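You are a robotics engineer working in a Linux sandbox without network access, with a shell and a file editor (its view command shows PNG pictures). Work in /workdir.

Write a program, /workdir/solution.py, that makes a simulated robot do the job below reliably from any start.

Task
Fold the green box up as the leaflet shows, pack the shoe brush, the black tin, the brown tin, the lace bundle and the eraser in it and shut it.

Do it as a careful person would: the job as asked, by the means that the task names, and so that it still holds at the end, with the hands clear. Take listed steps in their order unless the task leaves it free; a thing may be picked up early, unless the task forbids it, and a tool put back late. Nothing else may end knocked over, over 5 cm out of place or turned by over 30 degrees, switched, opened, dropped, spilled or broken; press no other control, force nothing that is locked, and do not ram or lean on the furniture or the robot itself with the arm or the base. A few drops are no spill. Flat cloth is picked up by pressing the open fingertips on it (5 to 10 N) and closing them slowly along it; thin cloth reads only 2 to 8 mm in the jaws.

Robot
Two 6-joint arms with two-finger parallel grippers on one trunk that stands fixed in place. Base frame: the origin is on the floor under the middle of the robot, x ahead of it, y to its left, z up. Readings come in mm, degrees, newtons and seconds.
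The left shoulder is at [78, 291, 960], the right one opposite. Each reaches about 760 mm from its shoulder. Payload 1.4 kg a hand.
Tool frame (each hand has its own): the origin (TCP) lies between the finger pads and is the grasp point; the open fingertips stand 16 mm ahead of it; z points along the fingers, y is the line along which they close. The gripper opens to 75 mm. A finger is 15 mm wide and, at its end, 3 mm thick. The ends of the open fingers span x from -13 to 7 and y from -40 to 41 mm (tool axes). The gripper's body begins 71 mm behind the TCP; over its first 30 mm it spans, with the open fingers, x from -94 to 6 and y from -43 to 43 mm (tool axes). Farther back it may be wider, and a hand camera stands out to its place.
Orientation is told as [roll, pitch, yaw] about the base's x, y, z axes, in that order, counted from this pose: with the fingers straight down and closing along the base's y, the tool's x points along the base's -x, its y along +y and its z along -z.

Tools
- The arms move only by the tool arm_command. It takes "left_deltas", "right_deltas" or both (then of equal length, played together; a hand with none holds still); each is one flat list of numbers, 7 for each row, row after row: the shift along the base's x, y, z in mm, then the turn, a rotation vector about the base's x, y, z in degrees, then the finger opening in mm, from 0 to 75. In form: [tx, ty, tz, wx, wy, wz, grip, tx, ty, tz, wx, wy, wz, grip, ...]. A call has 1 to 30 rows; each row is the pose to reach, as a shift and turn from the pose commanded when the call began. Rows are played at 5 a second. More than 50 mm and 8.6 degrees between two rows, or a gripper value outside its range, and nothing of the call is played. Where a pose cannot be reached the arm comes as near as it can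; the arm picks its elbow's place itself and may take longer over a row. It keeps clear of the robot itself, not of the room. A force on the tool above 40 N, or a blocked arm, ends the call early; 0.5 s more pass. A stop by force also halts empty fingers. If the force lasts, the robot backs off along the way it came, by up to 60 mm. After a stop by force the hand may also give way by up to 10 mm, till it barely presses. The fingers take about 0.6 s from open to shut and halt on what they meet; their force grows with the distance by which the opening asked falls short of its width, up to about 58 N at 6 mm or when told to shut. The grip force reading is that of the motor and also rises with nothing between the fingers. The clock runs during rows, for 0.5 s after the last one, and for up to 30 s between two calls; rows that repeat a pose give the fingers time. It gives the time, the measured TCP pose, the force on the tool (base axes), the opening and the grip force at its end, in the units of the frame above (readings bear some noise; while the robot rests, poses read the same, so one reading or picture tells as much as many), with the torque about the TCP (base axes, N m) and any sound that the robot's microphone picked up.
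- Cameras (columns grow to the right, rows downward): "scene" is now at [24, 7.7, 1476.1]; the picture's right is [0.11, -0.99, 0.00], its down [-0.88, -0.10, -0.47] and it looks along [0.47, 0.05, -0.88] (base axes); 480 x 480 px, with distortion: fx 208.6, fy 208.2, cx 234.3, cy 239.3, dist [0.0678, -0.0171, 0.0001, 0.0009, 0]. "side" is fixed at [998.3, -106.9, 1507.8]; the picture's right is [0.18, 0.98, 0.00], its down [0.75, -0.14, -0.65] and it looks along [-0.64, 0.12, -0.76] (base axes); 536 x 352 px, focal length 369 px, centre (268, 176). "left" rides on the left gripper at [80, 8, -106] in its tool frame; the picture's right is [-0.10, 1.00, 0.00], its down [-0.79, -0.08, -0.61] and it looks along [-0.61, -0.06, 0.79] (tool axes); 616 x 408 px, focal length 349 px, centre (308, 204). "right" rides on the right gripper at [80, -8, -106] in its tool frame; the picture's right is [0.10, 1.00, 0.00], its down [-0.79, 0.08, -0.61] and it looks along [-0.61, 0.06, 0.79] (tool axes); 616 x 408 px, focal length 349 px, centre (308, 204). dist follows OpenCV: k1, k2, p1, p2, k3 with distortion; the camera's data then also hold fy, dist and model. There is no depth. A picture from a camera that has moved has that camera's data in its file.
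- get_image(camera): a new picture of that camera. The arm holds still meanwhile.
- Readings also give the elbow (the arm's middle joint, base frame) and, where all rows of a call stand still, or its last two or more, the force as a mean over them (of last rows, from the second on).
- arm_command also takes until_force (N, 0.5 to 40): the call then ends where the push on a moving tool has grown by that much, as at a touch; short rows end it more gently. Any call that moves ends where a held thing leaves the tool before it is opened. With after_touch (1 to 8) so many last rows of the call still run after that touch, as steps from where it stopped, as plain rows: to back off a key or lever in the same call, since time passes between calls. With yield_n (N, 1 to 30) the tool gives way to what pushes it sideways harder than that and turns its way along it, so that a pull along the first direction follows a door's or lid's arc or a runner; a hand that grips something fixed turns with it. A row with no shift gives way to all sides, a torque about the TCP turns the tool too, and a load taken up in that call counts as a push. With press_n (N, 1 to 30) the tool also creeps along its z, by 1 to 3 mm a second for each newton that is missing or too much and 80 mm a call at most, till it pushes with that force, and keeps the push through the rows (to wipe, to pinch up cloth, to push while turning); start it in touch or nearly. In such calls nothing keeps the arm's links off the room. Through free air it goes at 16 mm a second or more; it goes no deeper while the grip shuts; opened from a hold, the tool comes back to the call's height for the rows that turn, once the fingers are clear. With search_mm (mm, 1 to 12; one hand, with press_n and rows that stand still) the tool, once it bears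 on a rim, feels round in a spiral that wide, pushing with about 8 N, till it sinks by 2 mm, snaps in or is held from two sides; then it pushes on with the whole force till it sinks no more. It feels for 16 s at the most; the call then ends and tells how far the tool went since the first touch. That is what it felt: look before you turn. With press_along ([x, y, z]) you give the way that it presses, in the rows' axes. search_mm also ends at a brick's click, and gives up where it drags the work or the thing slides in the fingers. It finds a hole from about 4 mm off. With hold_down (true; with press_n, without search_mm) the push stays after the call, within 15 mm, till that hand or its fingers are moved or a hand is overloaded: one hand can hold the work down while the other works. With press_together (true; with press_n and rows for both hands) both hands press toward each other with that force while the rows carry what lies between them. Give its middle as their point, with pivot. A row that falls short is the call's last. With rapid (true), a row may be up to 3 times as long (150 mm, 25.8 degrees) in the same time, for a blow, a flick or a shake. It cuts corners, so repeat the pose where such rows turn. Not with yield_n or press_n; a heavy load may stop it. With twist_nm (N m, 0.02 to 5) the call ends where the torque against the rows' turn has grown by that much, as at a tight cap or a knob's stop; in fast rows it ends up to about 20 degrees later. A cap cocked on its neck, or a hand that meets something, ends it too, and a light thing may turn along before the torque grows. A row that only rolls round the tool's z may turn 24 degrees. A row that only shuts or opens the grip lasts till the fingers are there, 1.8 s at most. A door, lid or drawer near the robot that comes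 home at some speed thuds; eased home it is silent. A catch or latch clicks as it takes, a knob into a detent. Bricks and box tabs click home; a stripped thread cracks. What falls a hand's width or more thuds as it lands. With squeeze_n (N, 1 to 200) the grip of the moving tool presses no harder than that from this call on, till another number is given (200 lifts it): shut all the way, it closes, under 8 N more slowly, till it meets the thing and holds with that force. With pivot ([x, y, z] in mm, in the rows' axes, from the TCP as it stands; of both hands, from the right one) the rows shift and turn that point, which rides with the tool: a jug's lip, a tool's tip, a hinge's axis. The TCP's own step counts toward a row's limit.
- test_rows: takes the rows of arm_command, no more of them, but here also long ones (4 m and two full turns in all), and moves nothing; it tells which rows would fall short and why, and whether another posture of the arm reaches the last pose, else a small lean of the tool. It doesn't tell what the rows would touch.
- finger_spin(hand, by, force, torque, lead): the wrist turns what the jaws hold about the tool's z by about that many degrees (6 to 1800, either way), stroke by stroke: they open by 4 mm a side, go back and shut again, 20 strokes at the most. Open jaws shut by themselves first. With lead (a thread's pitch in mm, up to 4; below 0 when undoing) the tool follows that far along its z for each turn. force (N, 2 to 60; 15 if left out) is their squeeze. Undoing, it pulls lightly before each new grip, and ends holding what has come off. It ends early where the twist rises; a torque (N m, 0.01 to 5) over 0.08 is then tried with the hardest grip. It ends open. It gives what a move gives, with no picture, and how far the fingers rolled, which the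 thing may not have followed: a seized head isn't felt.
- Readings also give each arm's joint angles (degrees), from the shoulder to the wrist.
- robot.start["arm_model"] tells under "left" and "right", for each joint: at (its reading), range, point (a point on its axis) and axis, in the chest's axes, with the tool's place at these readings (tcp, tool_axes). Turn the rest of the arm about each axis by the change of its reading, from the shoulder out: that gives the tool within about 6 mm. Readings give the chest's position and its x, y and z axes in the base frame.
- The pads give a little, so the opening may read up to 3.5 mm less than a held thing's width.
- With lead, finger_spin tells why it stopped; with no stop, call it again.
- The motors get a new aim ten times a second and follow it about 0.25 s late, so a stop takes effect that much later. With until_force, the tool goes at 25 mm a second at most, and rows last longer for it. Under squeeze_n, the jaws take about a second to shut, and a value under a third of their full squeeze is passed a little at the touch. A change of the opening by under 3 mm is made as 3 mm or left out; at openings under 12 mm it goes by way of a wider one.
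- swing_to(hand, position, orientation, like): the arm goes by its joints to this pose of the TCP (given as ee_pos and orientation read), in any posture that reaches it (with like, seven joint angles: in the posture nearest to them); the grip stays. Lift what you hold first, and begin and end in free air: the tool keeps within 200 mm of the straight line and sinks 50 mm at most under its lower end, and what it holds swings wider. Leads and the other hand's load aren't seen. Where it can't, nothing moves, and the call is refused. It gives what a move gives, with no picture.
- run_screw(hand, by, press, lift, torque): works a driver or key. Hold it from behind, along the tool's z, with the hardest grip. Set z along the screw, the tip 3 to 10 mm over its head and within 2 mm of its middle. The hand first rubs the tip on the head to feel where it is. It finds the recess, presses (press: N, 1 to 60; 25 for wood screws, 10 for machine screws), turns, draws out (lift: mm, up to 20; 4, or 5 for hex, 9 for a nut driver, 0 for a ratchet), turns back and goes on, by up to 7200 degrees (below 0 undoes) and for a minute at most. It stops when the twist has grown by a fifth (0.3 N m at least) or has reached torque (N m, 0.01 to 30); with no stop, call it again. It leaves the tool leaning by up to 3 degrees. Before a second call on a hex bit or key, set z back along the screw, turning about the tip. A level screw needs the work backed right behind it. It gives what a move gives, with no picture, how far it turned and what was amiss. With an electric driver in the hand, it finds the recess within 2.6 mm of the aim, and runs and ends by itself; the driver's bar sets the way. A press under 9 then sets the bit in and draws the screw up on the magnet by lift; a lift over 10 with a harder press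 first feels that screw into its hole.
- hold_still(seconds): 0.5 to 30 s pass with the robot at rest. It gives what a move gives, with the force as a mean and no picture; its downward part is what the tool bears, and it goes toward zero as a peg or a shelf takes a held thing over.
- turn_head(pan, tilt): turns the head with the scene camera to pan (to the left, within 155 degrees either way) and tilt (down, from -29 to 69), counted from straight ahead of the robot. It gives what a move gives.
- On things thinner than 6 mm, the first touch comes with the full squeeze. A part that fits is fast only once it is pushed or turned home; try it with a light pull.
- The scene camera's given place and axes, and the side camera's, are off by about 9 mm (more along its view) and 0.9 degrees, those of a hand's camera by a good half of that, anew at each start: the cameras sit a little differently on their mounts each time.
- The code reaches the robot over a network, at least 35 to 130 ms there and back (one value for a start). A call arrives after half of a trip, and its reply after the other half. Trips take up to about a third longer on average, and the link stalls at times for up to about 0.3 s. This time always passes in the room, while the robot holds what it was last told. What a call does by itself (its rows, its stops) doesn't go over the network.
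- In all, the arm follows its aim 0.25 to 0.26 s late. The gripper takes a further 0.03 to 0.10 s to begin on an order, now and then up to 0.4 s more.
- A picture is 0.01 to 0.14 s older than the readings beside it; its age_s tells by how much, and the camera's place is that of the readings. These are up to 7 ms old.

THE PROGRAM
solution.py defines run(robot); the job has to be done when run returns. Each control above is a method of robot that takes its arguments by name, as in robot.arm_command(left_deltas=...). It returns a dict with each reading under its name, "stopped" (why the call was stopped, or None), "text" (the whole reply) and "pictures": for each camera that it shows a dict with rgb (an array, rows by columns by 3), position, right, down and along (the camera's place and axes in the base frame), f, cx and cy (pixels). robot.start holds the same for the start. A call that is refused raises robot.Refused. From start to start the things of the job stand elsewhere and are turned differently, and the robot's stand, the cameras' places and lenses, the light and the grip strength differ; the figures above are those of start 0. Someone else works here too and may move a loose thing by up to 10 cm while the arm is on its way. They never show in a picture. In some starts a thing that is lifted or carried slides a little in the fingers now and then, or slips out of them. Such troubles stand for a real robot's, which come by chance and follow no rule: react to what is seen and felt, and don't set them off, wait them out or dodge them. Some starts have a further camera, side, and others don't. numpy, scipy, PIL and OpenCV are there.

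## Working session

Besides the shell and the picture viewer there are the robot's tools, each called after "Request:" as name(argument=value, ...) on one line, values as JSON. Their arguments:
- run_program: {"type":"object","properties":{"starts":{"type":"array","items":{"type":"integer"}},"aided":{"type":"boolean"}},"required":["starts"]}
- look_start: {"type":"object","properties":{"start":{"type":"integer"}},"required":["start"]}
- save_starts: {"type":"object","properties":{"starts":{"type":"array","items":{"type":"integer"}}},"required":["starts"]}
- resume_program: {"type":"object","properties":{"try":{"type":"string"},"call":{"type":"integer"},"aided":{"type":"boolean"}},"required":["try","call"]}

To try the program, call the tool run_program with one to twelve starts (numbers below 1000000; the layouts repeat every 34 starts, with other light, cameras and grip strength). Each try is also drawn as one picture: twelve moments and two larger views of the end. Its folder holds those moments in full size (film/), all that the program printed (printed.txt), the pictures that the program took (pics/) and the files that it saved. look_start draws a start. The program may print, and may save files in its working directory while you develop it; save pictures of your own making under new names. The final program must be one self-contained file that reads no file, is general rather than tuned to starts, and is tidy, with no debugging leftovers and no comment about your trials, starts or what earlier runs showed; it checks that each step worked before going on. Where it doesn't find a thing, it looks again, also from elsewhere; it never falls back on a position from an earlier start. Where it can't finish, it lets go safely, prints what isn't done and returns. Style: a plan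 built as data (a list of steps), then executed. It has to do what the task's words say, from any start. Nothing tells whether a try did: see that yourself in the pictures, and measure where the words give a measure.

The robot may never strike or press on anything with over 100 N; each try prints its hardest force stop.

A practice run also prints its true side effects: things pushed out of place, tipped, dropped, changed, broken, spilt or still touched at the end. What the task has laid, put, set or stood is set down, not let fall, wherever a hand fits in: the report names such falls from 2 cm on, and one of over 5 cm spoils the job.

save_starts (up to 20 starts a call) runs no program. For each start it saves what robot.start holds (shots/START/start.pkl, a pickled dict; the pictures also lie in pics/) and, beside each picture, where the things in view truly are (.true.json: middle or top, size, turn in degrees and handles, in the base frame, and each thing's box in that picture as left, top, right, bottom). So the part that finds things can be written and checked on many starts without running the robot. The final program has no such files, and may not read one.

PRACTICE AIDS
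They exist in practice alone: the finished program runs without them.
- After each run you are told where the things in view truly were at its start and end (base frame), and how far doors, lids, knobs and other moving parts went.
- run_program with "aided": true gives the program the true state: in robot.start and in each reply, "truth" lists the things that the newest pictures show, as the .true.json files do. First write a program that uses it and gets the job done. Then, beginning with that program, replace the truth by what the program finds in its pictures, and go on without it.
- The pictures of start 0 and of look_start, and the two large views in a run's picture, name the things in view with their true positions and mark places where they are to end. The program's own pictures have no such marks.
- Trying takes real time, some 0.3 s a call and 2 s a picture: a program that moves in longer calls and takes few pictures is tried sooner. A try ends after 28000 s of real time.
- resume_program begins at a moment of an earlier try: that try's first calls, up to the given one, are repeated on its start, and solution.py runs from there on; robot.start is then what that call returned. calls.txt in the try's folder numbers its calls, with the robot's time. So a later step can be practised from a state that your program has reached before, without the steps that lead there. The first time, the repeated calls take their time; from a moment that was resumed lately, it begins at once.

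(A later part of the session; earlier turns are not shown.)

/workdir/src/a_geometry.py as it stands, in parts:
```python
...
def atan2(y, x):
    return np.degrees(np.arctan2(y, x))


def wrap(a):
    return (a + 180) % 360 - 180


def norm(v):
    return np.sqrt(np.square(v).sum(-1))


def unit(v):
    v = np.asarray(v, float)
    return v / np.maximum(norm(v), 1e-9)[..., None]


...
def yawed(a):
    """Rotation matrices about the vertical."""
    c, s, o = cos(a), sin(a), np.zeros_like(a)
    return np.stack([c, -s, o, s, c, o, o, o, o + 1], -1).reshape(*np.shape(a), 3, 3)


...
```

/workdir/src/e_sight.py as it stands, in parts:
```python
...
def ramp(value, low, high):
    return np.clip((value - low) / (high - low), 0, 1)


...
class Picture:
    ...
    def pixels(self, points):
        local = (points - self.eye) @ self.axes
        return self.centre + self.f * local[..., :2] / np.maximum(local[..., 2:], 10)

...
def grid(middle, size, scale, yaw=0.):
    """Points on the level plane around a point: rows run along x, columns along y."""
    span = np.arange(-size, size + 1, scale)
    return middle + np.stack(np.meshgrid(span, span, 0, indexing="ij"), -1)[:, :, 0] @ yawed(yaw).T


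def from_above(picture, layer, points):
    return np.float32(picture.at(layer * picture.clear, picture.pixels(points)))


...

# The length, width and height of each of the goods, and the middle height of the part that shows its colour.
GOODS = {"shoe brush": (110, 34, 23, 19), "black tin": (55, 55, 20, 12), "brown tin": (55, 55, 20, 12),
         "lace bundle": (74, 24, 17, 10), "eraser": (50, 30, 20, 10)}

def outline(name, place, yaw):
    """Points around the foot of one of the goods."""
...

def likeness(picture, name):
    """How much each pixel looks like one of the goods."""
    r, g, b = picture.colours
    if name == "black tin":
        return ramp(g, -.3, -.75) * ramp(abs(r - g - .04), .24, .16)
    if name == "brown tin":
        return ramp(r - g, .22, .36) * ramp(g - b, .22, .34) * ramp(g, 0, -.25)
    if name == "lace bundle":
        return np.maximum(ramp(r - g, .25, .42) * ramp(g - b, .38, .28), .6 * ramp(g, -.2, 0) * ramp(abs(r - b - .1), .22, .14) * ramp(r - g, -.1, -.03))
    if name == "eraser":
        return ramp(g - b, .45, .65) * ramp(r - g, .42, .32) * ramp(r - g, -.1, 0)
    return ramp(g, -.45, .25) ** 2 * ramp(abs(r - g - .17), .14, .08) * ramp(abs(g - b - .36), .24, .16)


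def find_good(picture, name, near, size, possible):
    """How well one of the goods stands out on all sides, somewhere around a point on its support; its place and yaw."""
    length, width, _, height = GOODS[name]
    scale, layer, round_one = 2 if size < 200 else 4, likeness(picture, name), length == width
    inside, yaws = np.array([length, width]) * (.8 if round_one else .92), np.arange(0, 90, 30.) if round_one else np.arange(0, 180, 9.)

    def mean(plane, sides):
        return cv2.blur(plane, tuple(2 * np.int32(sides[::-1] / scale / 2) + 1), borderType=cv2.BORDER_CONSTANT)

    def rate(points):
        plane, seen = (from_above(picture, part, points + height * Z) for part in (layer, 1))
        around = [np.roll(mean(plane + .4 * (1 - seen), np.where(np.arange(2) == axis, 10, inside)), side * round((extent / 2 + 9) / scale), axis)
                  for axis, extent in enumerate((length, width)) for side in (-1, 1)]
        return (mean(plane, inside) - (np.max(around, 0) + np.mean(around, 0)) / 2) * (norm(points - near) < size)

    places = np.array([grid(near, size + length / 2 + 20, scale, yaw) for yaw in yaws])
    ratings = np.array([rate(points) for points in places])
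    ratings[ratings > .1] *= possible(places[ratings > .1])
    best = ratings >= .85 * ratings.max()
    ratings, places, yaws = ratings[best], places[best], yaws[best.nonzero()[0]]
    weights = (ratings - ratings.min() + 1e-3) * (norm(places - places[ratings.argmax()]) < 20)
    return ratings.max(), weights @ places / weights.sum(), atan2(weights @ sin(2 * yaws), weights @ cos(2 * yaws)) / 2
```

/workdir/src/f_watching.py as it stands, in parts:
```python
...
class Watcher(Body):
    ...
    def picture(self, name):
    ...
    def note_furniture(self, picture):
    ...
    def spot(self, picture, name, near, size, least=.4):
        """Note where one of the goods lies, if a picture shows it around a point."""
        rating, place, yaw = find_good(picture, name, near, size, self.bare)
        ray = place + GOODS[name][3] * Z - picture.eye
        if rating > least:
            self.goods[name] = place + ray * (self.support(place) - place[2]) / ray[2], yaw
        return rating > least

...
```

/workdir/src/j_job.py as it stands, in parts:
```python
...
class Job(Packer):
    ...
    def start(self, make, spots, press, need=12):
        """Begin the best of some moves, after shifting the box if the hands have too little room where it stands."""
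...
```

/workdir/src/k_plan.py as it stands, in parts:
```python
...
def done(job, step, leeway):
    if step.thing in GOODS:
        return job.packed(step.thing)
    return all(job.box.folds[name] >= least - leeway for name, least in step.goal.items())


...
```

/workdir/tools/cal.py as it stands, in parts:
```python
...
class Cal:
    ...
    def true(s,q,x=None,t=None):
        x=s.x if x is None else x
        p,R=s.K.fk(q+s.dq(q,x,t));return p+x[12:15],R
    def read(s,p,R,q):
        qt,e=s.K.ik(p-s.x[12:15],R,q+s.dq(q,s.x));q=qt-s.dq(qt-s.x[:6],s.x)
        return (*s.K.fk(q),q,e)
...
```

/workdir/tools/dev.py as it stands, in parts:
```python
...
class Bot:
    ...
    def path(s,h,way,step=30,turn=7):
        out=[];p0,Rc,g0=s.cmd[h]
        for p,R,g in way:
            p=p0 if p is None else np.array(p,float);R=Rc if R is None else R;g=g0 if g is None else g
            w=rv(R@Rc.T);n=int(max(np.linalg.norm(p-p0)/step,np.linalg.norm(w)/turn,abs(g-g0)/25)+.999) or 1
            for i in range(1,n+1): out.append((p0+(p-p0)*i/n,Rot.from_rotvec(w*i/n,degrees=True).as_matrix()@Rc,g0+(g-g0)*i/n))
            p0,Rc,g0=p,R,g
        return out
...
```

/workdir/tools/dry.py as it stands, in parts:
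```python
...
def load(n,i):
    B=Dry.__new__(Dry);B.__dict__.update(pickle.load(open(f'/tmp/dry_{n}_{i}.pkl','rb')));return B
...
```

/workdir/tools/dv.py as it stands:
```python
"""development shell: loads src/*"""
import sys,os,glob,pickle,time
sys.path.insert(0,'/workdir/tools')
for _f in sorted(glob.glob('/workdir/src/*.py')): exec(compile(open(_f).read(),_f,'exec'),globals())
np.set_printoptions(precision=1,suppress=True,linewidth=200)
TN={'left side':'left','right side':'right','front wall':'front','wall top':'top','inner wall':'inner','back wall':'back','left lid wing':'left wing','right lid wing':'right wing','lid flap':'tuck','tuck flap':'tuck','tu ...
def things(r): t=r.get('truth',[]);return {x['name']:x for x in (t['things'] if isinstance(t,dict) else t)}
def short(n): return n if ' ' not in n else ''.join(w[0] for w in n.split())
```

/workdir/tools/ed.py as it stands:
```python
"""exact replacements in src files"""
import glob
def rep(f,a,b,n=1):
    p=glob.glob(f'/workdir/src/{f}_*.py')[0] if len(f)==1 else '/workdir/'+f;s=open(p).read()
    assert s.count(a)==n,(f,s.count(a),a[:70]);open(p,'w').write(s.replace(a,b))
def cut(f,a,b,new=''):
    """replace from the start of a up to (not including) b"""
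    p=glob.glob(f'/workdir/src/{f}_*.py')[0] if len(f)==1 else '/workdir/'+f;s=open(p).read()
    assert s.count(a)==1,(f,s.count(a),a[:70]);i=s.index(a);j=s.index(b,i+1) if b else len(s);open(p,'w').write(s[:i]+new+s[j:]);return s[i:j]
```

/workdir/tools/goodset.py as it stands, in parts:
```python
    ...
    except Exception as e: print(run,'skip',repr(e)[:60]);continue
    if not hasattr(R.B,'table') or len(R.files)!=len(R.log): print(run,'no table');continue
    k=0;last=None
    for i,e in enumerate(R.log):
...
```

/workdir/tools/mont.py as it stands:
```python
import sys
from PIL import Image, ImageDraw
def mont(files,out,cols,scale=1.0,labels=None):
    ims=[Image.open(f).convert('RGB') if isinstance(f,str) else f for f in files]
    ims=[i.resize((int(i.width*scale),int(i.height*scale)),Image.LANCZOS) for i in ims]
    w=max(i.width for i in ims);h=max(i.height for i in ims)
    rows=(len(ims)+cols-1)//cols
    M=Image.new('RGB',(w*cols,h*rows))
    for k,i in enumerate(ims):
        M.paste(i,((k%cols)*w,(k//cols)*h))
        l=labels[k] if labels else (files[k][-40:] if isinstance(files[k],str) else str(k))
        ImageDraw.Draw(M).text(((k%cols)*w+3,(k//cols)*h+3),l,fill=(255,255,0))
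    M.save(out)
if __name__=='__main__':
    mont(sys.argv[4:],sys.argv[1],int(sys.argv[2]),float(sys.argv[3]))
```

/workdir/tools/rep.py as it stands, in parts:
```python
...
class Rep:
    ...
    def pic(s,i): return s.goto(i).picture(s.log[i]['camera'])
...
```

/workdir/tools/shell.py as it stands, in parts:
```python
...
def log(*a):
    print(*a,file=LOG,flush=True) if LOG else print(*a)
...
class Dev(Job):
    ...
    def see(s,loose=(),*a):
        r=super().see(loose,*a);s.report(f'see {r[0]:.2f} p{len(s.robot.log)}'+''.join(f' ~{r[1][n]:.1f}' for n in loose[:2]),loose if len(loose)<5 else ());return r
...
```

```bash
cd /workdir && ./py - <<'E'
s=open('tools/goodset.py').read()
s=s.replace("    if not hasattr(R.B,'table') or len(R.files)!=len(R.log): print(run,'no table');continue\n","""    if len(R.files)!=len(R.log): print(run,'files');continue
    if not hasattr(R.B,'table'):
        try:
            j=[i for i,e in enumerate(R.log) if e['camera']=='scene' and e['box']][0];P=R.pic(j);R.B.note_furniture(P)
        except Exception as x: print(run,repr(x)[:50]);continue
    last_errors=[h.errors for h in R.log[-1]['hands']]
    for e in R.log:
        for h,x in zip(e['hands'],last_errors): h.errors=x
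""")
open('tools/goodset.py','w').write(s)
E
time ./py tools/goodset.py
cat > /tmp/a.py <<'E'
import sys;sys.path.insert(0,'/workdir/tools')
from rep import *
S=pickle.load(open('/tmp/goodset.pkl','rb'))
ims=[];lab=[];done=set()
for s in S:
    if len(s['seen'])==5 and s['run'] not in done:
        done.add(s['run']);P=s['P'];m=np.mean([g[0] for g in s['G'].values()],0)
        pts=grid(m+15*Z,150,1,s['G']['shoe brush'][1]);px=P.pixels(pts).astype(np.float32)
        ims.append(Image.fromarray(cv2.remap(P.rgb,px[...,0],px[...,1],cv2.INTER_LINEAR)));lab.append(s['run'])
mont(ims[:16],'v/a.png',4,1.0,lab)
E
./py /tmp/a.py
```

```text
067_start12 TypeError('tuple indices must be integers or slice
067_start5 TypeError('tuple indices must be integers or slice
068_start0 TypeError('tuple indices must be integers or slice
068_start14 TypeError('tuple indices must be integers or slice
068_start20 TypeError('tuple indices must be integers or slice
068_start27 TypeError('tuple indices must be integers or slice
068_start33 TypeError('tuple indices must be integers or slice
068_start5 TypeError('tuple indices must be integers or slice
068_start7 TypeError('tuple indices must be integers or slice
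068_start8 TypeError('tuple indices must be integers or slice
069_start1 8; 069_start12 7; 069_start2 9; 070_start1 skip EOFError('Ran out of input')
070_start12 skip EOFError('Ran out of input')
070_start2 skip EOFError('Ran out of input')
070_start3 skip EOFError('Ran out of input')
071_start3 3; 072_start1 8; 072_start12 IndexError('list index out of range')
072_start2 5; 072_start3 6; 073_start1 2; 073_start12 8; 073_start2 6; 074_start12 skip KeyError('left')
075_start12 skip KeyError('left')
076_start12 skip KeyError('left')
077_start3 14; 76
real	0m20.174s
user	0m19.091s
sys	0m0.791s
```

View /workdir/v/a.png

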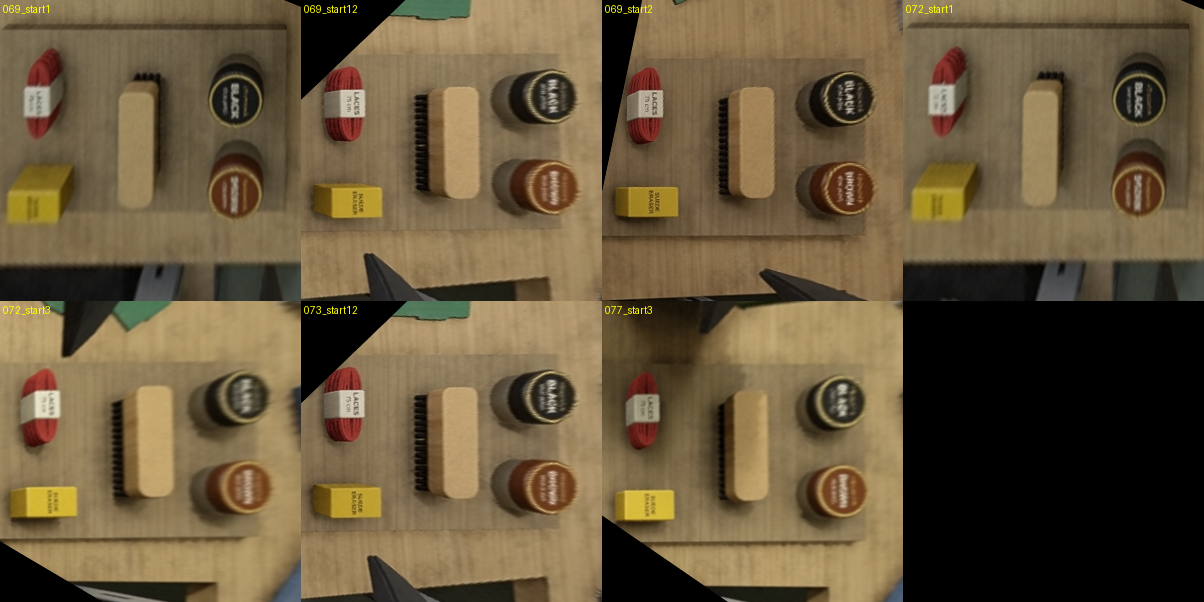

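```bash
cd /workdir && cat > /tmp/shotset.py <<'E'
import sys;sys.path.insert(0,'/workdir/tools')
from rep import *
out=pickle.load(open('/tmp/goodset.pkl','rb'));out=[s for s in out if not s['run'].startswith('shot')]
class RB:
    def __init__(s,st): s.start=st
    def get_image(s,camera): return s.start
for n in range(34):
    st=pickle.load(open(f'/workdir/shots/{n}/start.pkl','rb'));B=Job(RB(st));T={}
    for f in glob.glob(f'/workdir/shots/{n}/pics/*.true.json'):
        j=json.load(open(f))
        for t in (j if isinstance(j,list) else j.get('things',[])): T[t['name']]=t
    if not all(k in T for k in GOODS): print(n,'lack',list(T)[:3]);continue
    G={k:(np.r_[T[k].get('centre',T[k].get('middle'))[:2],749.],T[k].get('yaw',T[k].get('turn'))+90*(k=='eraser')) for k in GOODS}
    for cam in ('right','left'):
        P=B.picture(cam)
        seen=[k for k in GOODS if P.at(P.clear,P.pixels(outline(k,*G[k])+15*Z)).min()>.5]
        if seen:
            P.colours=np.float16(P.colours);P.green=np.float16(P.green);P.clear=np.float16(P.clear)
            out.append(dict(run=f'shot{n}',i=cam,P=P,G=G,seen=seen,table=None,room=None));print(n,len(seen),end='; ')
pickle.dump(out,open('/tmp/goodset.pkl','wb'));print(len(out))
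E
./py /tmp/shotset.py 2>&1 | tail -8; grep -n "def things" -A8 tools/dv.py
```

```text
0 1; 0 1; 2 1; 3 1; 3 1; 4 1; 4 1; 5 3; 5 2; 6 2; 6 2; 7 2; 7 2; 8 2; 9 2; 9 2; 10 1; 10 2; 11 2; 11 2; 12 2; 13 1; 14 2; 15 1; 15 1; 16 2; 16 1; 17 4; 18 2; 18 1; 19 2; 19 1; 21 1; 21 2; 22 3; 22 2; 23 2; 23 1; 24 2; 24 2; 25 1; 26 3; 26 2; 27 1; 27 1; 28 3; 28 1; 29 2; 29 2; 30 3; 30 2; 31 1; 32 1; 32 2; 33 1; 33 1; 132
7:def things(r): t=r.get('truth',[]);return {x['name']:x for x in (t['things'] if isinstance(t,dict) else t)}
8-def short(n): return n if ' ' not in n else ''.join(w[0] for w in n.split())
```

```bash
cd /workdir && cat > /tmp/a.py <<'E'
import sys;sys.path.insert(0,'/workdir/tools')
from rep import *
S=pickle.load(open('/tmp/goodset.pkl','rb'))
ims=[];lab=[];done=set()
for s in S:
    if s['run'].startswith('shot') and len(s['seen'])>=2:
        P=s['P'];m=np.mean([g[0] for g in s['G'].values()],0)
        pts=grid(m+15*Z,150,1.5,s['G']['shoe brush'][1]);px=P.pixels(pts).astype(np.float32)
        ims.append(Image.fromarray(cv2.remap(P.rgb,px[...,0],px[...,1],cv2.INTER_LINEAR)));lab.append(s['run']+s['i'][0])
mont(ims[:24],'v/a.png',6,1.0,lab)
E
./py /tmp/a.py
```

```text
(no output)
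```

View /workdir/v/a.png

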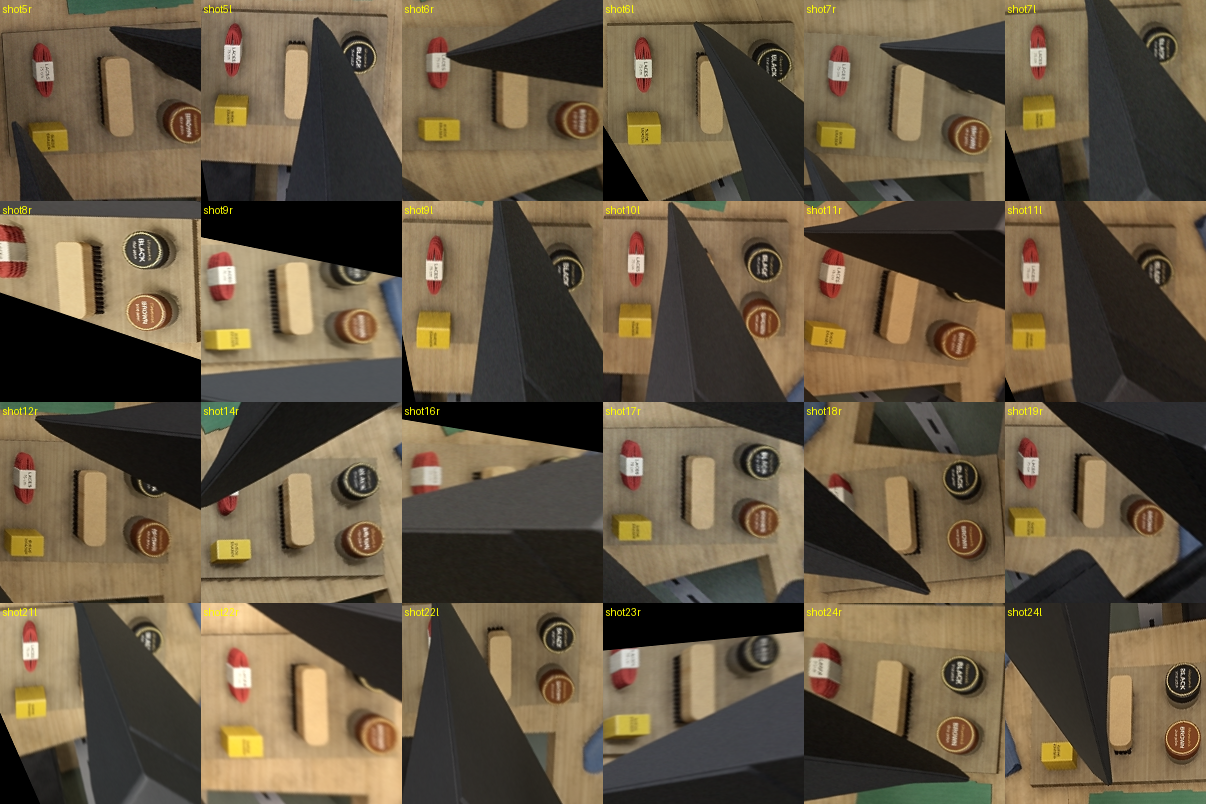

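```bash
cd /workdir && cat > tools/goodtest.py <<'E'
from rep import *
S=pickle.load(open('/tmp/goodset.pkl','rb'))
def run(names=GOODS,find=None,verbose=False):
    find=find or dv.find_good
    res={n:[] for n in names}
    for k,s in enumerate(S):
        P=copy.copy(s['P']);P.colours=np.float32(P.colours);P.clear=np.float32(P.clear);G=s['G'];m=np.mean([g[0] for g in G.values()],0)
        B=Job.__new__(Job);B.table,B.room=s['table'],s['room']
        ok=B.bare if s['table'] else (lambda p:(abs((p-m)@yawed(G['shoe brush'][1]))[...,:2]<[130,170]).all(-1))
        got={n:find(P,n,m,190,ok) for n in GOODS if n in names or n in('eraser','brown tin','lace bundle')}
        es={n:(got[n][1]-G[n][0])[:2] for n in got}
        ref=[es[n] for n in('eraser','brown tin','lace bundle') if n in s['seen'] and norm(es[n])<40]
        off=np.median(ref,0) if len(ref)>1 and s['table'] else None
        for n in names:
            ey=wrap(2*(got[n][2]-G[n][1]))/2*('tin' not in n)
            res[n].append((k,n in s['seen'],got[n][0],norm(es[n])<(32 if s['table'] else 45),np.nan if off is None else norm(es[n]-off),ey))
    for n in names:
        r=np.array(res[n],float);see=r[:,1]>0;hit=r[:,3]>0;a=r[see&hit];f=r[~hit]
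        print(f'{n:12s} seen {see.sum()} hit {len(a)} rating',np.percentile(a[:,2],[0,5,20,50]).round(2),'false',np.sort(f[:,2])[-4:].round(2),f[f[:,2].argsort()[-2:],0].astype(int),'err',np.nanpercentile(a[:,4],[50,90,100]).round(1),'yaw',np.percentile(abs(a[:,5]),[50,90,100]).round(1),'low',a[a[:,2].argsort()[:3],0].astype(int),'miss',r[see&~hit,0].astype(int)[:5])
    return res
def view(ks,name,layer):
    ims=[]
    for k in ks:
        s=S[k];P=copy.copy(s['P']);P.colours=np.float32(P.colours);P.clear=np.float32(P.clear);m=np.mean([g[0] for g in s['G'].values()],0)
        px=P.pixels(grid(m+15*Z,200,2,s['G']['shoe brush'][1])).astype(np.float32)
        ims.append([Image.fromarray(cv2.remap(x,px[...,0],px[...,1],cv2.INTER_LINEAR)).convert('RGB') for x in (P.rgb,np.uint8(255*np.clip(layer(P,name,m)*P.clear,0,1)))])
    mont([i[0] for i in ims]+[i[1] for i in ims],'v/a.png',len(ks),1.0,[str(k) for k in ks]*2)
if __name__=='__main__': run()
E
time ./py tools/goodtest.py
./py - <<'E'
import sys;sys.path.insert(0,'/workdir/tools')
from ed import *
cut('e','def likeness(','def find_good(','''def likeness(picture, name, near):
    """How much each pixel looks like one of the goods; brightness counts against that of the surroundings of a point."""
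    r, g, b = picture.colours
    window = (int(110 * picture.f / norm(near - picture.eye)),) * 2
    lighter = r - cv2.blur(r * picture.clear, window) / (cv2.blur(picture.clear, window) + 1e-3)
    darker = cv2.blur(g * picture.clear, window) / (cv2.blur(picture.clear, window) + 1e-3) - g
    if name == "black tin":
        return ramp(darker, .1, .55) * ramp(abs(r - g - .04), .24, .16)
    if name == "brown tin":
        return ramp(r - g, .22, .36) * ramp(g - b, .22, .34) * ramp(darker, -.2, 0)
    if name == "lace bundle":
        return np.maximum(ramp(r - g, .25, .42) * ramp(g - b, .38, .28), .6 * ramp(darker, 0, -.2) * ramp(abs(r - b - .1), .22, .14) * ramp(r - g, -.1, -.03))
    if name == "eraser":
        return ramp(g - b, .45, .65) * ramp(r - g, .42, .32) * ramp(r - g, -.1, 0)
    return ramp(lighter, 0, .35) * ramp(abs(r - g - .17), .14, .08) * ramp(abs(g - b - .36), .24, .16)


''')
rep('e','likeness(picture, name), length','likeness(picture, name, near), length')
E
time ./py tools/goodtest.py
```

```text
shoe brush   seen 75 hit 66 rating [0.2 0.3 0.4 0.5] false [0.5 0.5 0.6 0.7] [116 117] err [ 3.9 31.  50.9] yaw [1.1 5.1 8.6] low [65 45 75] miss [ 5  6  7 44 63]
black tin    seen 82 hit 56 rating [0.1 0.1 0.4 0.5] false [0.6 0.6 0.6 0.6] [111  72] err [15.8 26.  27.8] yaw [0. 0. 0.] low [ 78 101  89] miss [ 2  4  5  7 14]
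brown tin    seen 71 hit 61 rating [0.2 0.5 0.6 0.6] false [0.5 0.6 0.7 0.7] [122 111] err [ 2.1  9.4 13. ] yaw [0. 0. 0.] low [ 85  83 110] miss [ 5  7 47 55 99]
lace bundle  seen 78 hit 75 rating [0.4 0.5 0.6 0.7] false [0.4 0.5 0.6 0.7] [99 47] err [ 1.3 13.  16.7] yaw [ 3.  38.9 60.5] low [112  34  53] miss [ 47  89 117]
eraser       seen 70 hit 62 rating [0.4 0.4 0.4 0.6] false [0.5 0.6 0.7 0.7] [109  47] err [ 1.4  9.  13. ] yaw [ 4.9 19.7 81.5] low [ 3 31  9] miss [ 6 21 22 23 33]
shoe brush   seen 75 hit 43 rating [0.5 0.5 0.6 0.8] false [0.7 0.7 0.7 0.8] [ 12 117] err [ 3.5  6.1 17.7] yaw [ 1.5  6.8 24.3] low [28  1 27] miss [3 5 6 7 8]
black tin    seen 82 hit 60 rating [0.1 0.3 0.4 0.5] false [0.6 0.6 0.6 0.7] [ 8 22] err [16.4 26.  26.3] yaw [0. 0. 0.] low [101  81  76] miss [ 2  4  8 24 26]
brown tin    seen 71 hit 61 rating [0.2 0.5 0.6 0.6] false [0.5 0.6 0.7 0.7] [122 111] err [ 1.8  9.4 10.6] yaw [0. 0. 0.] low [ 85  83 110] miss [ 5  7 47 55 99]
lace bundle  seen 78 hit 75 rating [0.4 0.5 0.6 0.6] false [0.4 0.5 0.6 0.7] [99 47] err [ 1.5 12.1 16.6] yaw [ 2.9 37.  49.5] low [112  34  53] miss [ 47  89 117]
eraser       seen 70 hit 62 rating [0.4 0.4 0.4 0.6] false [0.5 0.6 0.7 0.7] [109  47] err [ 1.7  9.  13. ] yaw [ 4.9 19.7 81.5] low [ 3 31  9] miss [ 6 21 22 23 33]
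real	1m14.322s
user	1m11.607s
sys	0m2.688s

real	1m19.634s
user	1m17.513s
sys	0m1.881s
```

```bash
cd /workdir && cat > /tmp/a.py <<'E'
import sys;sys.path.insert(0,'/workdir/tools')
from goodtest import *
view([3,5,6,8,12,117],'shoe brush',dv.likeness);a=Image.open('v/a.png').copy()
view([2,4,8,22,24,26],'black tin',dv.likeness);b=Image.open('v/a.png').copy()
mont([a,b],'v/a.png',1,1.0,['',''])
E
./py /tmp/a.py
```

```text
(no output)
```

View /workdir/v/a.png

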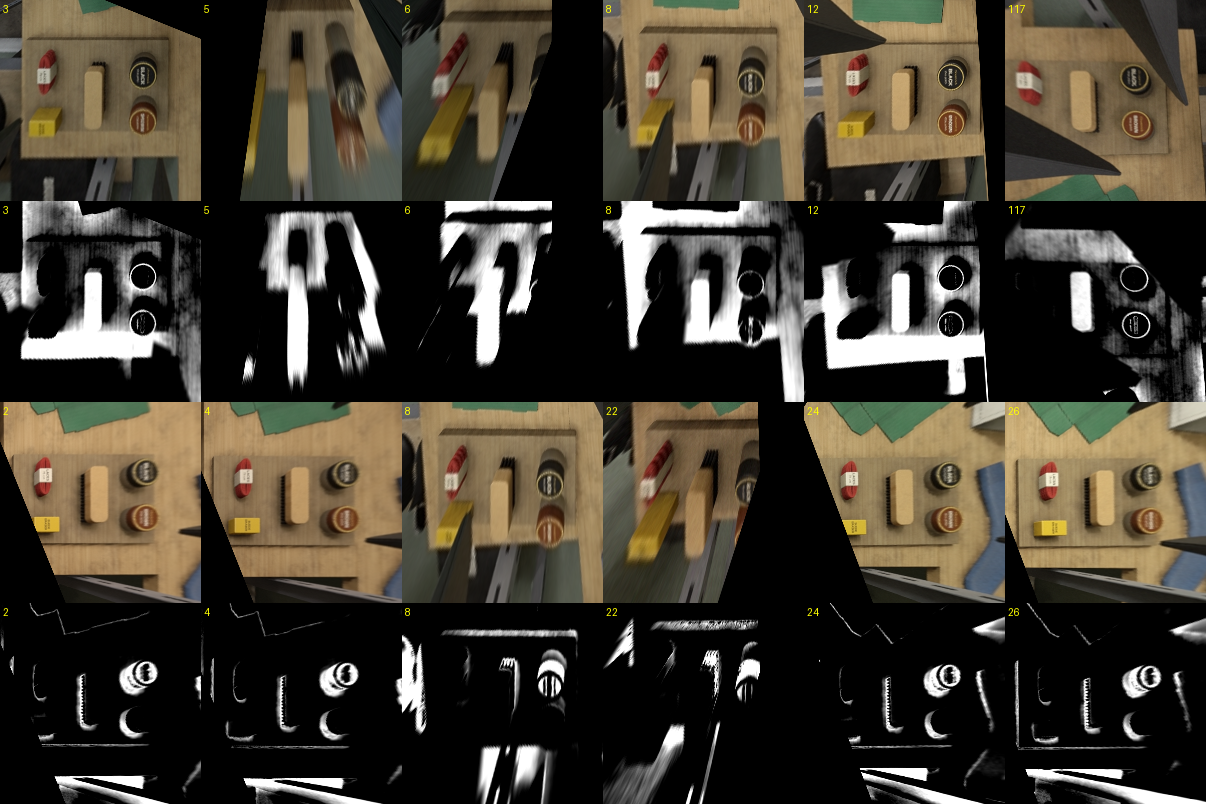

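```bash
cd /workdir && ./py - <<'E'
import sys;sys.path.insert(0,'/workdir/tools')
from ed import *
cut('e','def likeness(','def find_good(','''def likeness(picture, name, near):
    """How much each pixel looks like one of the goods; brightness counts against the wood and the card around a point."""
    r, g, b = picture.colours
    wood = ramp(abs(r - g - .17), .14, .08) * ramp(abs(g - b - .36), .24, .16)
    ground, window = np.maximum(wood, picture.green) * picture.clear, (int(110 * picture.f / norm(near - picture.eye)),) * 2
    red, green = (layer - cv2.blur(layer * ground, window) / (cv2.blur(ground, window) + 1e-3) for layer in (r, g))
    if name == "black tin":
        return ramp(green, -.15, -.55) * ramp(abs(r - g - .04), .24, .16)
    if name == "brown tin":
        return ramp(r - g, .22, .36) * ramp(g - b, .22, .34) * ramp(green, .2, 0)
    if name == "lace bundle":
        label = ramp(green, 0, .2) * ramp(abs(r - b - .1), .22, .14) * ramp(r - g, -.1, -.03)
        return np.maximum(ramp(r - g, .25, .42) * ramp(g - b, .38, .28), .6 * label)
    if name == "eraser":
        return ramp(g - b, .45, .65) * ramp(r - g, .42, .32) * ramp(r - g, -.1, 0)
    return ramp(red, 0, .35) * wood


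def find_rim(picture, place):
    """The place of a tin near a point, by the bright ring on its lid."""
    points, turns = grid(place, 24, 1), np.arange(0, 360, 10.)
    ring = np.c_[cos(turns), sin(turns), 0 * turns]
    bright, dark = (picture.pixels(points[:, :, None] + radius * ring + 20 * Z) for radius in RR)
    contrast = np.clip(picture.at(picture.colours[1], bright) - picture.at(picture.colours[1], dark), -.3, .5)
    return points.reshape(-1, 3)[(contrast * picture.at(picture.clear, bright)).sum(-1).argmax()]


RR = 26, 22.5


''')
rep('e','''    return ratings.max(), weights @ places / weights.sum(), atan2(''','''    place = weights @ places / weights.sum()
    return ratings.max(), find_rim(picture, place) if round_one else place, atan2(''')
s=open('/workdir/tools/goodtest.py').read()
s=s.replace("S=pickle.load(open('/tmp/goodset.pkl','rb'))\n","S=pickle.load(open('/tmp/goodset.pkl','rb'))\nS=[s for s in S if unit(s['P'].eye-s['G']['shoe brush'][0])[2]>.55]\n")
s=s.replace("ok=B.bare if s['table'] else (lambda p:(abs((p-m)@yawed(G['shoe brush'][1]))[...,:2]<[130,170]).all(-1))","ok=B.bare if s['table'] else (lambda p:(abs((p-m)@yawed(G['shoe brush'][1]))[...,:2]<[110,160]).all(-1))")
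open('/workdir/tools/goodtest.py','w').write(s)
E
time ./py tools/goodtest.py
```

```text
shoe brush   seen 46 hit 45 rating [0.5 0.5 0.7 0.8] false [0.4 0.5 0.7 0.8] [22 78] err [ 3.9  8.5 11.4] yaw [1.1 3.2 9.3] low [39 41 31] miss [78]
black tin    seen 54 hit 40 rating [0.4 0.4 0.5 0.5] false [0.6 0.6 0.6 0.6] [40 10] err [ 9.6 19.5 22.4] yaw [0. 0. 0.] low [65 45  7] miss [10 11 18 20 22]
brown tin    seen 49 hit 43 rating [0.2 0.4 0.6 0.6] false [0.6 0.6 0.7 0.7] [82 74] err [ 9.5 19.9 21.3] yaw [0. 0. 0.] low [49 47 73] miss [18 22 63 68 74]
lace bundle  seen 56 hit 53 rating [0.4 0.5 0.6 0.7] false [0.4 0.5 0.6 0.7] [63 22] err [ 0.9  9.8 11.8] yaw [ 2.1  8.5 30. ] low [14 25  5] miss [22 53 78]
eraser       seen 55 hit 53 rating [0.4 0.4 0.4 0.6] false [0.2 0.3 0.7 0.7] [72 22] err [ 1.8  9.5 11.5] yaw [ 4.  21.  81.5] low [ 2 12 37] miss [22 72]
real	0m55.232s
user	0m54.618s
sys	0m0.584s
```

```bash
cd /workdir && cat > /tmp/a.py <<'E'
import sys;sys.path.insert(0,'/workdir/tools')
from goodtest import *
ims=[];lab=[]
for k in (2,7,10,11,12,18,20,22,25,37,40,45):
    s=S[k];P=copy.copy(s['P']);P.colours=np.float32(P.colours);P.clear=np.float32(P.clear);G=s['G'];m=np.mean([g[0] for g in G.values()],0)
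    B=Job.__new__(Job);B.table,B.room=s['table'],s['room']
    y=G['shoe brush'][1];px=P.pixels(grid(m+20*Z,150,1,y)).astype(np.float32);im=cv2.remap(P.rgb,px[...,0],px[...,1],cv2.INTER_LINEAR)
    for n in GOODS:
        r,p,a=dv.find_good(P,n,m,190,B.bare)
        for (p,a),c in (((p,a),(0,255,255)),(G[n],(255,0,255))):
            for q in (outline(n,p,a)-m)@yawed(y)+150: cv2.circle(im,(int(q[1]),int(q[0])),1,c,-1)
    ims.append(Image.fromarray(im));lab.append(f"{k} {s['run']}")
mont(ims,'v/a.png',4,1.0,lab)
E
./py /tmp/a.py
```

```text
Traceback (most recent call last):
  File "/tmp/a.py", line 9, in <module>
    r,p,a=dv.find_good(P,n,m,190,B.bare)
          ~~~~~~~~~~~~^^^^^^^^^^^^^^^^^^
  File "/workdir/src/e_sight.py", line 390, in find_good
    ratings[ratings > .1] *= possible(places[ratings > .1])
                             ~~~~~~~~^^^^^^^^^^^^^^^^^^^^^^
  File "/workdir/src/f_watching.py", line 153, in bare
    return (self.inland(points) > 25) & (distances(points, self.room[1:]) > 25)
            ~~~~~~~~~~~^^^^^^^^
  File "/workdir/src/f_watching.py", line 84, in inland
    corner, axes = self.table
    ^^^^^^^^^^^^
TypeError: cannot unpack non-iterable NoneType object
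```

View /workdir/v/a.png

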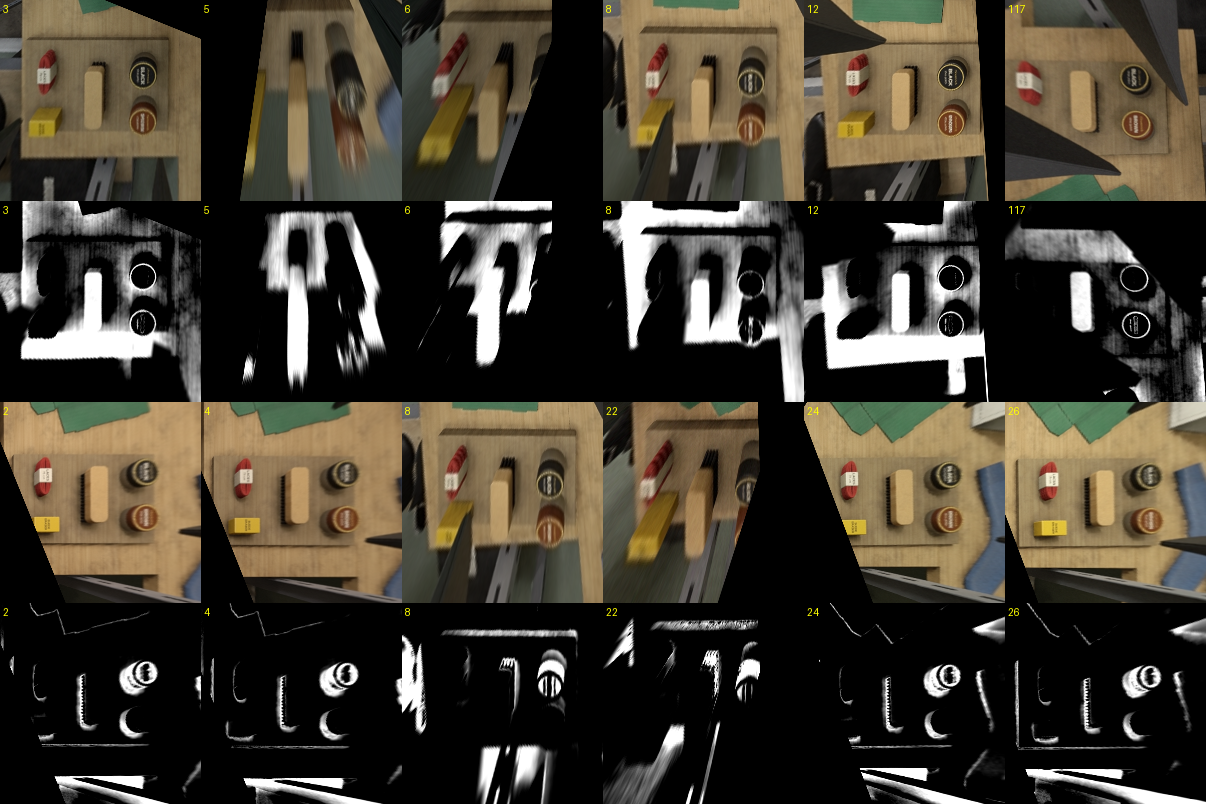

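```bash
cd /workdir && sed -i 's/^for k in (2,7.*/for k in (2,5,7,10,11,12,18,20,22,25,31,37):/' /tmp/a.py && sed -i 's/m,190,B.bare)/m,190,B.bare if B.table else lambda p:1)/' /tmp/a.py && ./py /tmp/a.py && echo ok
```

```text
ok
```

View /workdir/v/a.png

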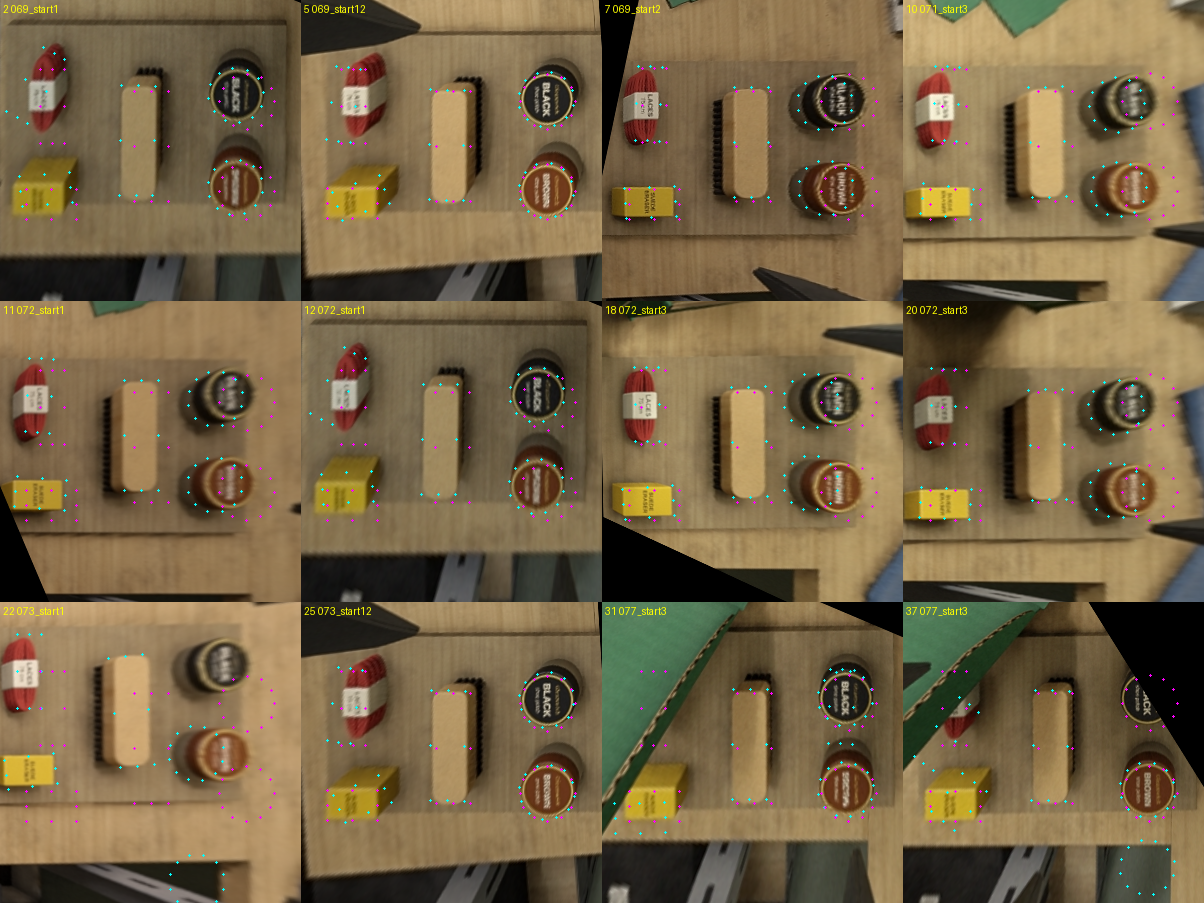

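```bash
cd /workdir && ./py - <<'E'
import sys;sys.path.insert(0,'/workdir/tools')
from ed import *
cut('e','def find_rim(','def find_good(','')
rep('e','''    place = weights @ places / weights.sum()
    return ratings.max(), find_rim(picture, place) if round_one else place, atan2(''','''    return ratings.max(), weights @ places / weights.sum(), atan2(''')
rep('e','''# The length, width and height of each of the goods, and the middle height of the part that shows its colour.
GOODS = {"shoe brush": (110, 34, 23, 19), "black tin": (55, 55, 20, 12), "brown tin": (55, 55, 20, 12),
         "lace bundle": (74, 24, 17, 10), "eraser": (50, 30, 20, 10)}''','''# The length, width and height of each of the goods, and the height from which on it shows its colour.
GOODS = {"shoe brush": (110, 34, 23, 13), "black tin": (55, 55, 20, 0), "brown tin": (55, 55, 20, 8),
         "lace bundle": (74, 24, 17, 2), "eraser": (50, 30, 20, 0)}''')
rep('e','''    length, width, _, height = GOODS[name]
    scale, layer, round_one = 2 if size < 200 else 4, likeness(picture, name, near), length == width
''','''    length, width, *heights = GOODS[name]
    scale, round_one = 2 if size < 200 else 4, length == width
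    print_size = np.ones((int(4 * picture.f / norm(near - picture.eye)) * 2 + 1,) * 2)
    layer = cv2.morphologyEx(likeness(picture, name, near), cv2.MORPH_CLOSE, print_size)
''')
rep('e','''        plane, seen = (from_above(picture, part, points + height * Z) for part in (layer, 1))
''','''        plane = np.minimum(*(from_above(picture, layer, points + height * Z) for height in heights))
        seen = from_above(picture, 1, points + heights[0] * Z)
''')
rep('f','ray = place + GOODS[name][3] * Z - picture.eye','ray = place + np.mean(GOODS[name][2:]) * Z - picture.eye')
E
time ./py tools/goodtest.py; ./py /tmp/a.py; head -c 900 runs/073_start1/log.txt
```

```text
shoe brush   seen 46 hit 40 rating [0.4 0.5 0.5 0.6] false [0.6 0.7 0.8 0.8] [78 37] err [6.  7.9 8.6] yaw [ 3.1  8.4 17.6] low [41 54 21] miss [18 19 31 37 39]
black tin    seen 54 hit 49 rating [0.4 0.5 0.6 0.7] false [0.5 0.5 0.6 0.6] [82 74] err [6.1 9.3 9.5] yaw [0. 0. 0.] low [53 66 80] miss [22 44 46 74 82]
brown tin    seen 49 hit 45 rating [0.1 0.5 0.7 0.8] false [0.1 0.6 0.6 0.6] [82 74] err [3.1 4.7 5.5] yaw [0. 0. 0.] low [81 49 73] miss [22 63 68 74]
lace bundle  seen 56 hit 52 rating [0.3 0.3 0.6 0.6] false [0.3 0.5 0.6 0.6] [70 22] err [0.8 3.2 4.8] yaw [ 1.5  5.5 10.3] low [14 81 87] miss [22 53 70 78]
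eraser       seen 55 hit 53 rating [0.5 0.8 1.  1. ] false [0.  0.5 0.8 1. ] [72 22] err [1.  2.8 3.5] yaw [ 1.5  5.1 11.3] low [35 32 23] miss [22 72]
  #69 see 0.95 p23 [346. 188.  59.] e [-23.  -7.  -1.] 
   spot sb [-42.  11.] 8
   spot bt [  99. -146.] 0
   spot bt [-41.  15.] 0
   spot lb [-42.   9.] 0
   spot eraser [-40.   9.] 6
  #73 ready [346. 188.  59.] e [-23.  -7.  -1.] 
0 bend the right side off the table #73 t=144 real=177 cpu=11 rows=511
  go l30 [spanning, right, -65, -1, 0, 50] None
  #78 see 0.68 p28 [346. 188.  59.] e [-44.   4.   1.] 
bend the right side off the table: the box has been moved
  #85 see 0.88 p31 [346. 188.  59.] e [-17.  -5.   0.] right=0+3 
  go l30 [spanning, right, 0, -1, 0, 50] None
    #92 l lag [ 1.5 -0.7 -0.1] g74.8
    #94 l lag [ 0.6 -0.9  0.3] g62.1
    #96 l lag [ 0.6 -0.7 -0.3] g62.1 right=4
bend the right side off the table: the finger slipped off the card's edge
    #99 l lag [-1.   0.1 -2.6] g67.0 right=1
    #101 l lag [-0.9 -0.3 -1. ] g67.0
  #106 see 0.97 p42 [345. 186.  59.] e [-23
real	1m9.649s
user	1m9.021s
sys	0m0.612s
```

View /workdir/v/a.png

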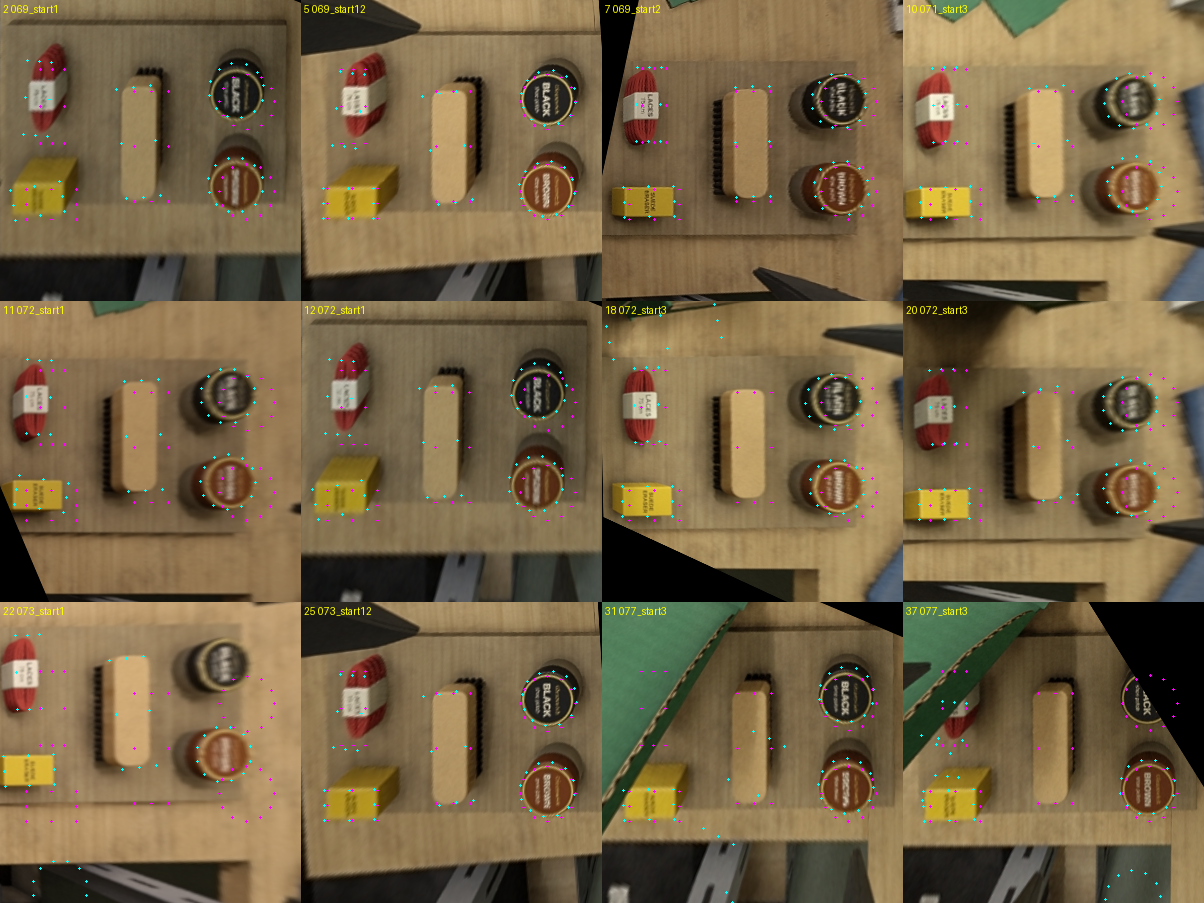

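```bash
cd /workdir && ./py - <<'E'
import sys;sys.path.insert(0,'/workdir/tools')
from ed import *
cut('e','def likeness(','def find_good(','''def likeness(picture, name, near):
    """How much each pixel looks like one of the goods, and like the wood or the card that it may lie on.

    Brightness counts against that of the surroundings, as seen at about the distance of a point.
    """
    (r, g, b), scale = picture.colours, picture.f / norm(near - picture.eye)
    wood = ramp(abs(r - g - .17), .14, .08) * ramp(abs(g - b - .36), .24, .16)
    ground, window = np.maximum(wood, picture.green) * picture.clear, (int(110 * scale),) * 2
    red, green = (layer - cv2.blur(layer * ground, window) / (cv2.blur(ground, window) + 1e-3) for layer in (r, g))
    if name == "shoe brush":
        return ramp(red, 0, .35) * wood, ground
    if name == "black tin":
        layer = ramp(green, -.2, -.65) * ramp(abs(r - g - .04), .24, .16)
    elif name == "brown tin":
        layer = ramp(r - g, .22, .36) * ramp(g - b, .22, .34) * ramp(green, .2, 0)
    elif name == "lace bundle":
        label = ramp(green, 0, .2) * ramp(abs(r - b - .1), .22, .14) * ramp(r - g, -.1, -.03)
        layer = np.maximum(ramp(r - g, .25, .42) * ramp(g - b, .38, .28), .6 * label)
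    else:
        layer = ramp(g - b, .45, .65) * ramp(r - g, .42, .32) * ramp(r - g, -.1, 0)
    return cv2.morphologyEx(layer, cv2.MORPH_CLOSE, np.ones((2 * int(4 * scale) + 1,) * 2)), ground


''')
rep('e','(110, 34, 23, 13)','(110, 34, 23, 20)')
rep('e','''    scale, round_one = 2 if size < 200 else 4, length == width
    print_size = np.ones((int(4 * picture.f / norm(near - picture.eye)) * 2 + 1,) * 2)
    layer = cv2.morphologyEx(likeness(picture, name, near), cv2.MORPH_CLOSE, print_size)
''','''    scale, (layer, ground), round_one = 2 if size < 200 else 4, likeness(picture, name, near), length == width
''')
rep('e','''        seen = from_above(picture, 1, points + heights[0] * Z)
''','''        seen, under = (from_above(picture, part, points + heights[0] * Z) for part in (1, ground))
''')
rep('e','''        return (mean(plane, inside) - (np.max(around, 0) + np.mean(around, 0)) / 2) * (norm(points - near) < size)
''','''        lies = ramp(mean(under, inside + 60) / (mean(seen, inside + 60) + .01), .3, .45) * (norm(points - near) < size)
        return (mean(plane, inside) - .6 * np.max(around, 0) - .4 * np.mean(around, 0)) * lies
''')
s=open('/workdir/tools/goodtest.py').read()
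s=s.replace("(32 if s['table'] else 45)","(32 if s['table'] and s['run']!='073_start1' else 55)")
open('/workdir/tools/goodtest.py','w').write(s)
E
time ./py tools/goodtest.py
```

```text
shoe brush   seen 46 hit 45 rating [0.5 0.5 0.6 0.8] false [0.3 0.3 0.4 0.7] [79 37] err [2.4 5.  6.2] yaw [ 1.1  5.1 10.7] low [39 41 31] miss [37]
black tin    seen 54 hit 51 rating [0.3 0.4 0.5 0.7] false [0.3 0.3 0.4 0.5] [22 74] err [5.7 9.2 9.3] yaw [0. 0. 0.] low [53 66 80] miss [22 46 74]
brown tin    seen 49 hit 47 rating [0.  0.3 0.6 0.8] false [0.  0.  0.6 0.6] [82 74] err [3.1 4.7 5.6] yaw [0. 0. 0.] low [81 63 49] miss [68 74]
lace bundle  seen 56 hit 55 rating [0.3 0.3 0.6 0.6] false [0.1 0.1 0.1 0.3] [21 78] err [0.7 3.2 5. ] yaw [ 1.6  8.2 58.8] low [14 53 81] miss [78]
eraser       seen 55 hit 55 rating [0.5 0.7 1.  1. ] false [0.  0.  0.  0.4] [78 70] err [1.1 2.8 3.5] yaw [ 1.5  5.4 12.7] low [35 32 23] miss []
real	1m29.917s
user	1m29.198s
sys	0m0.692s
```

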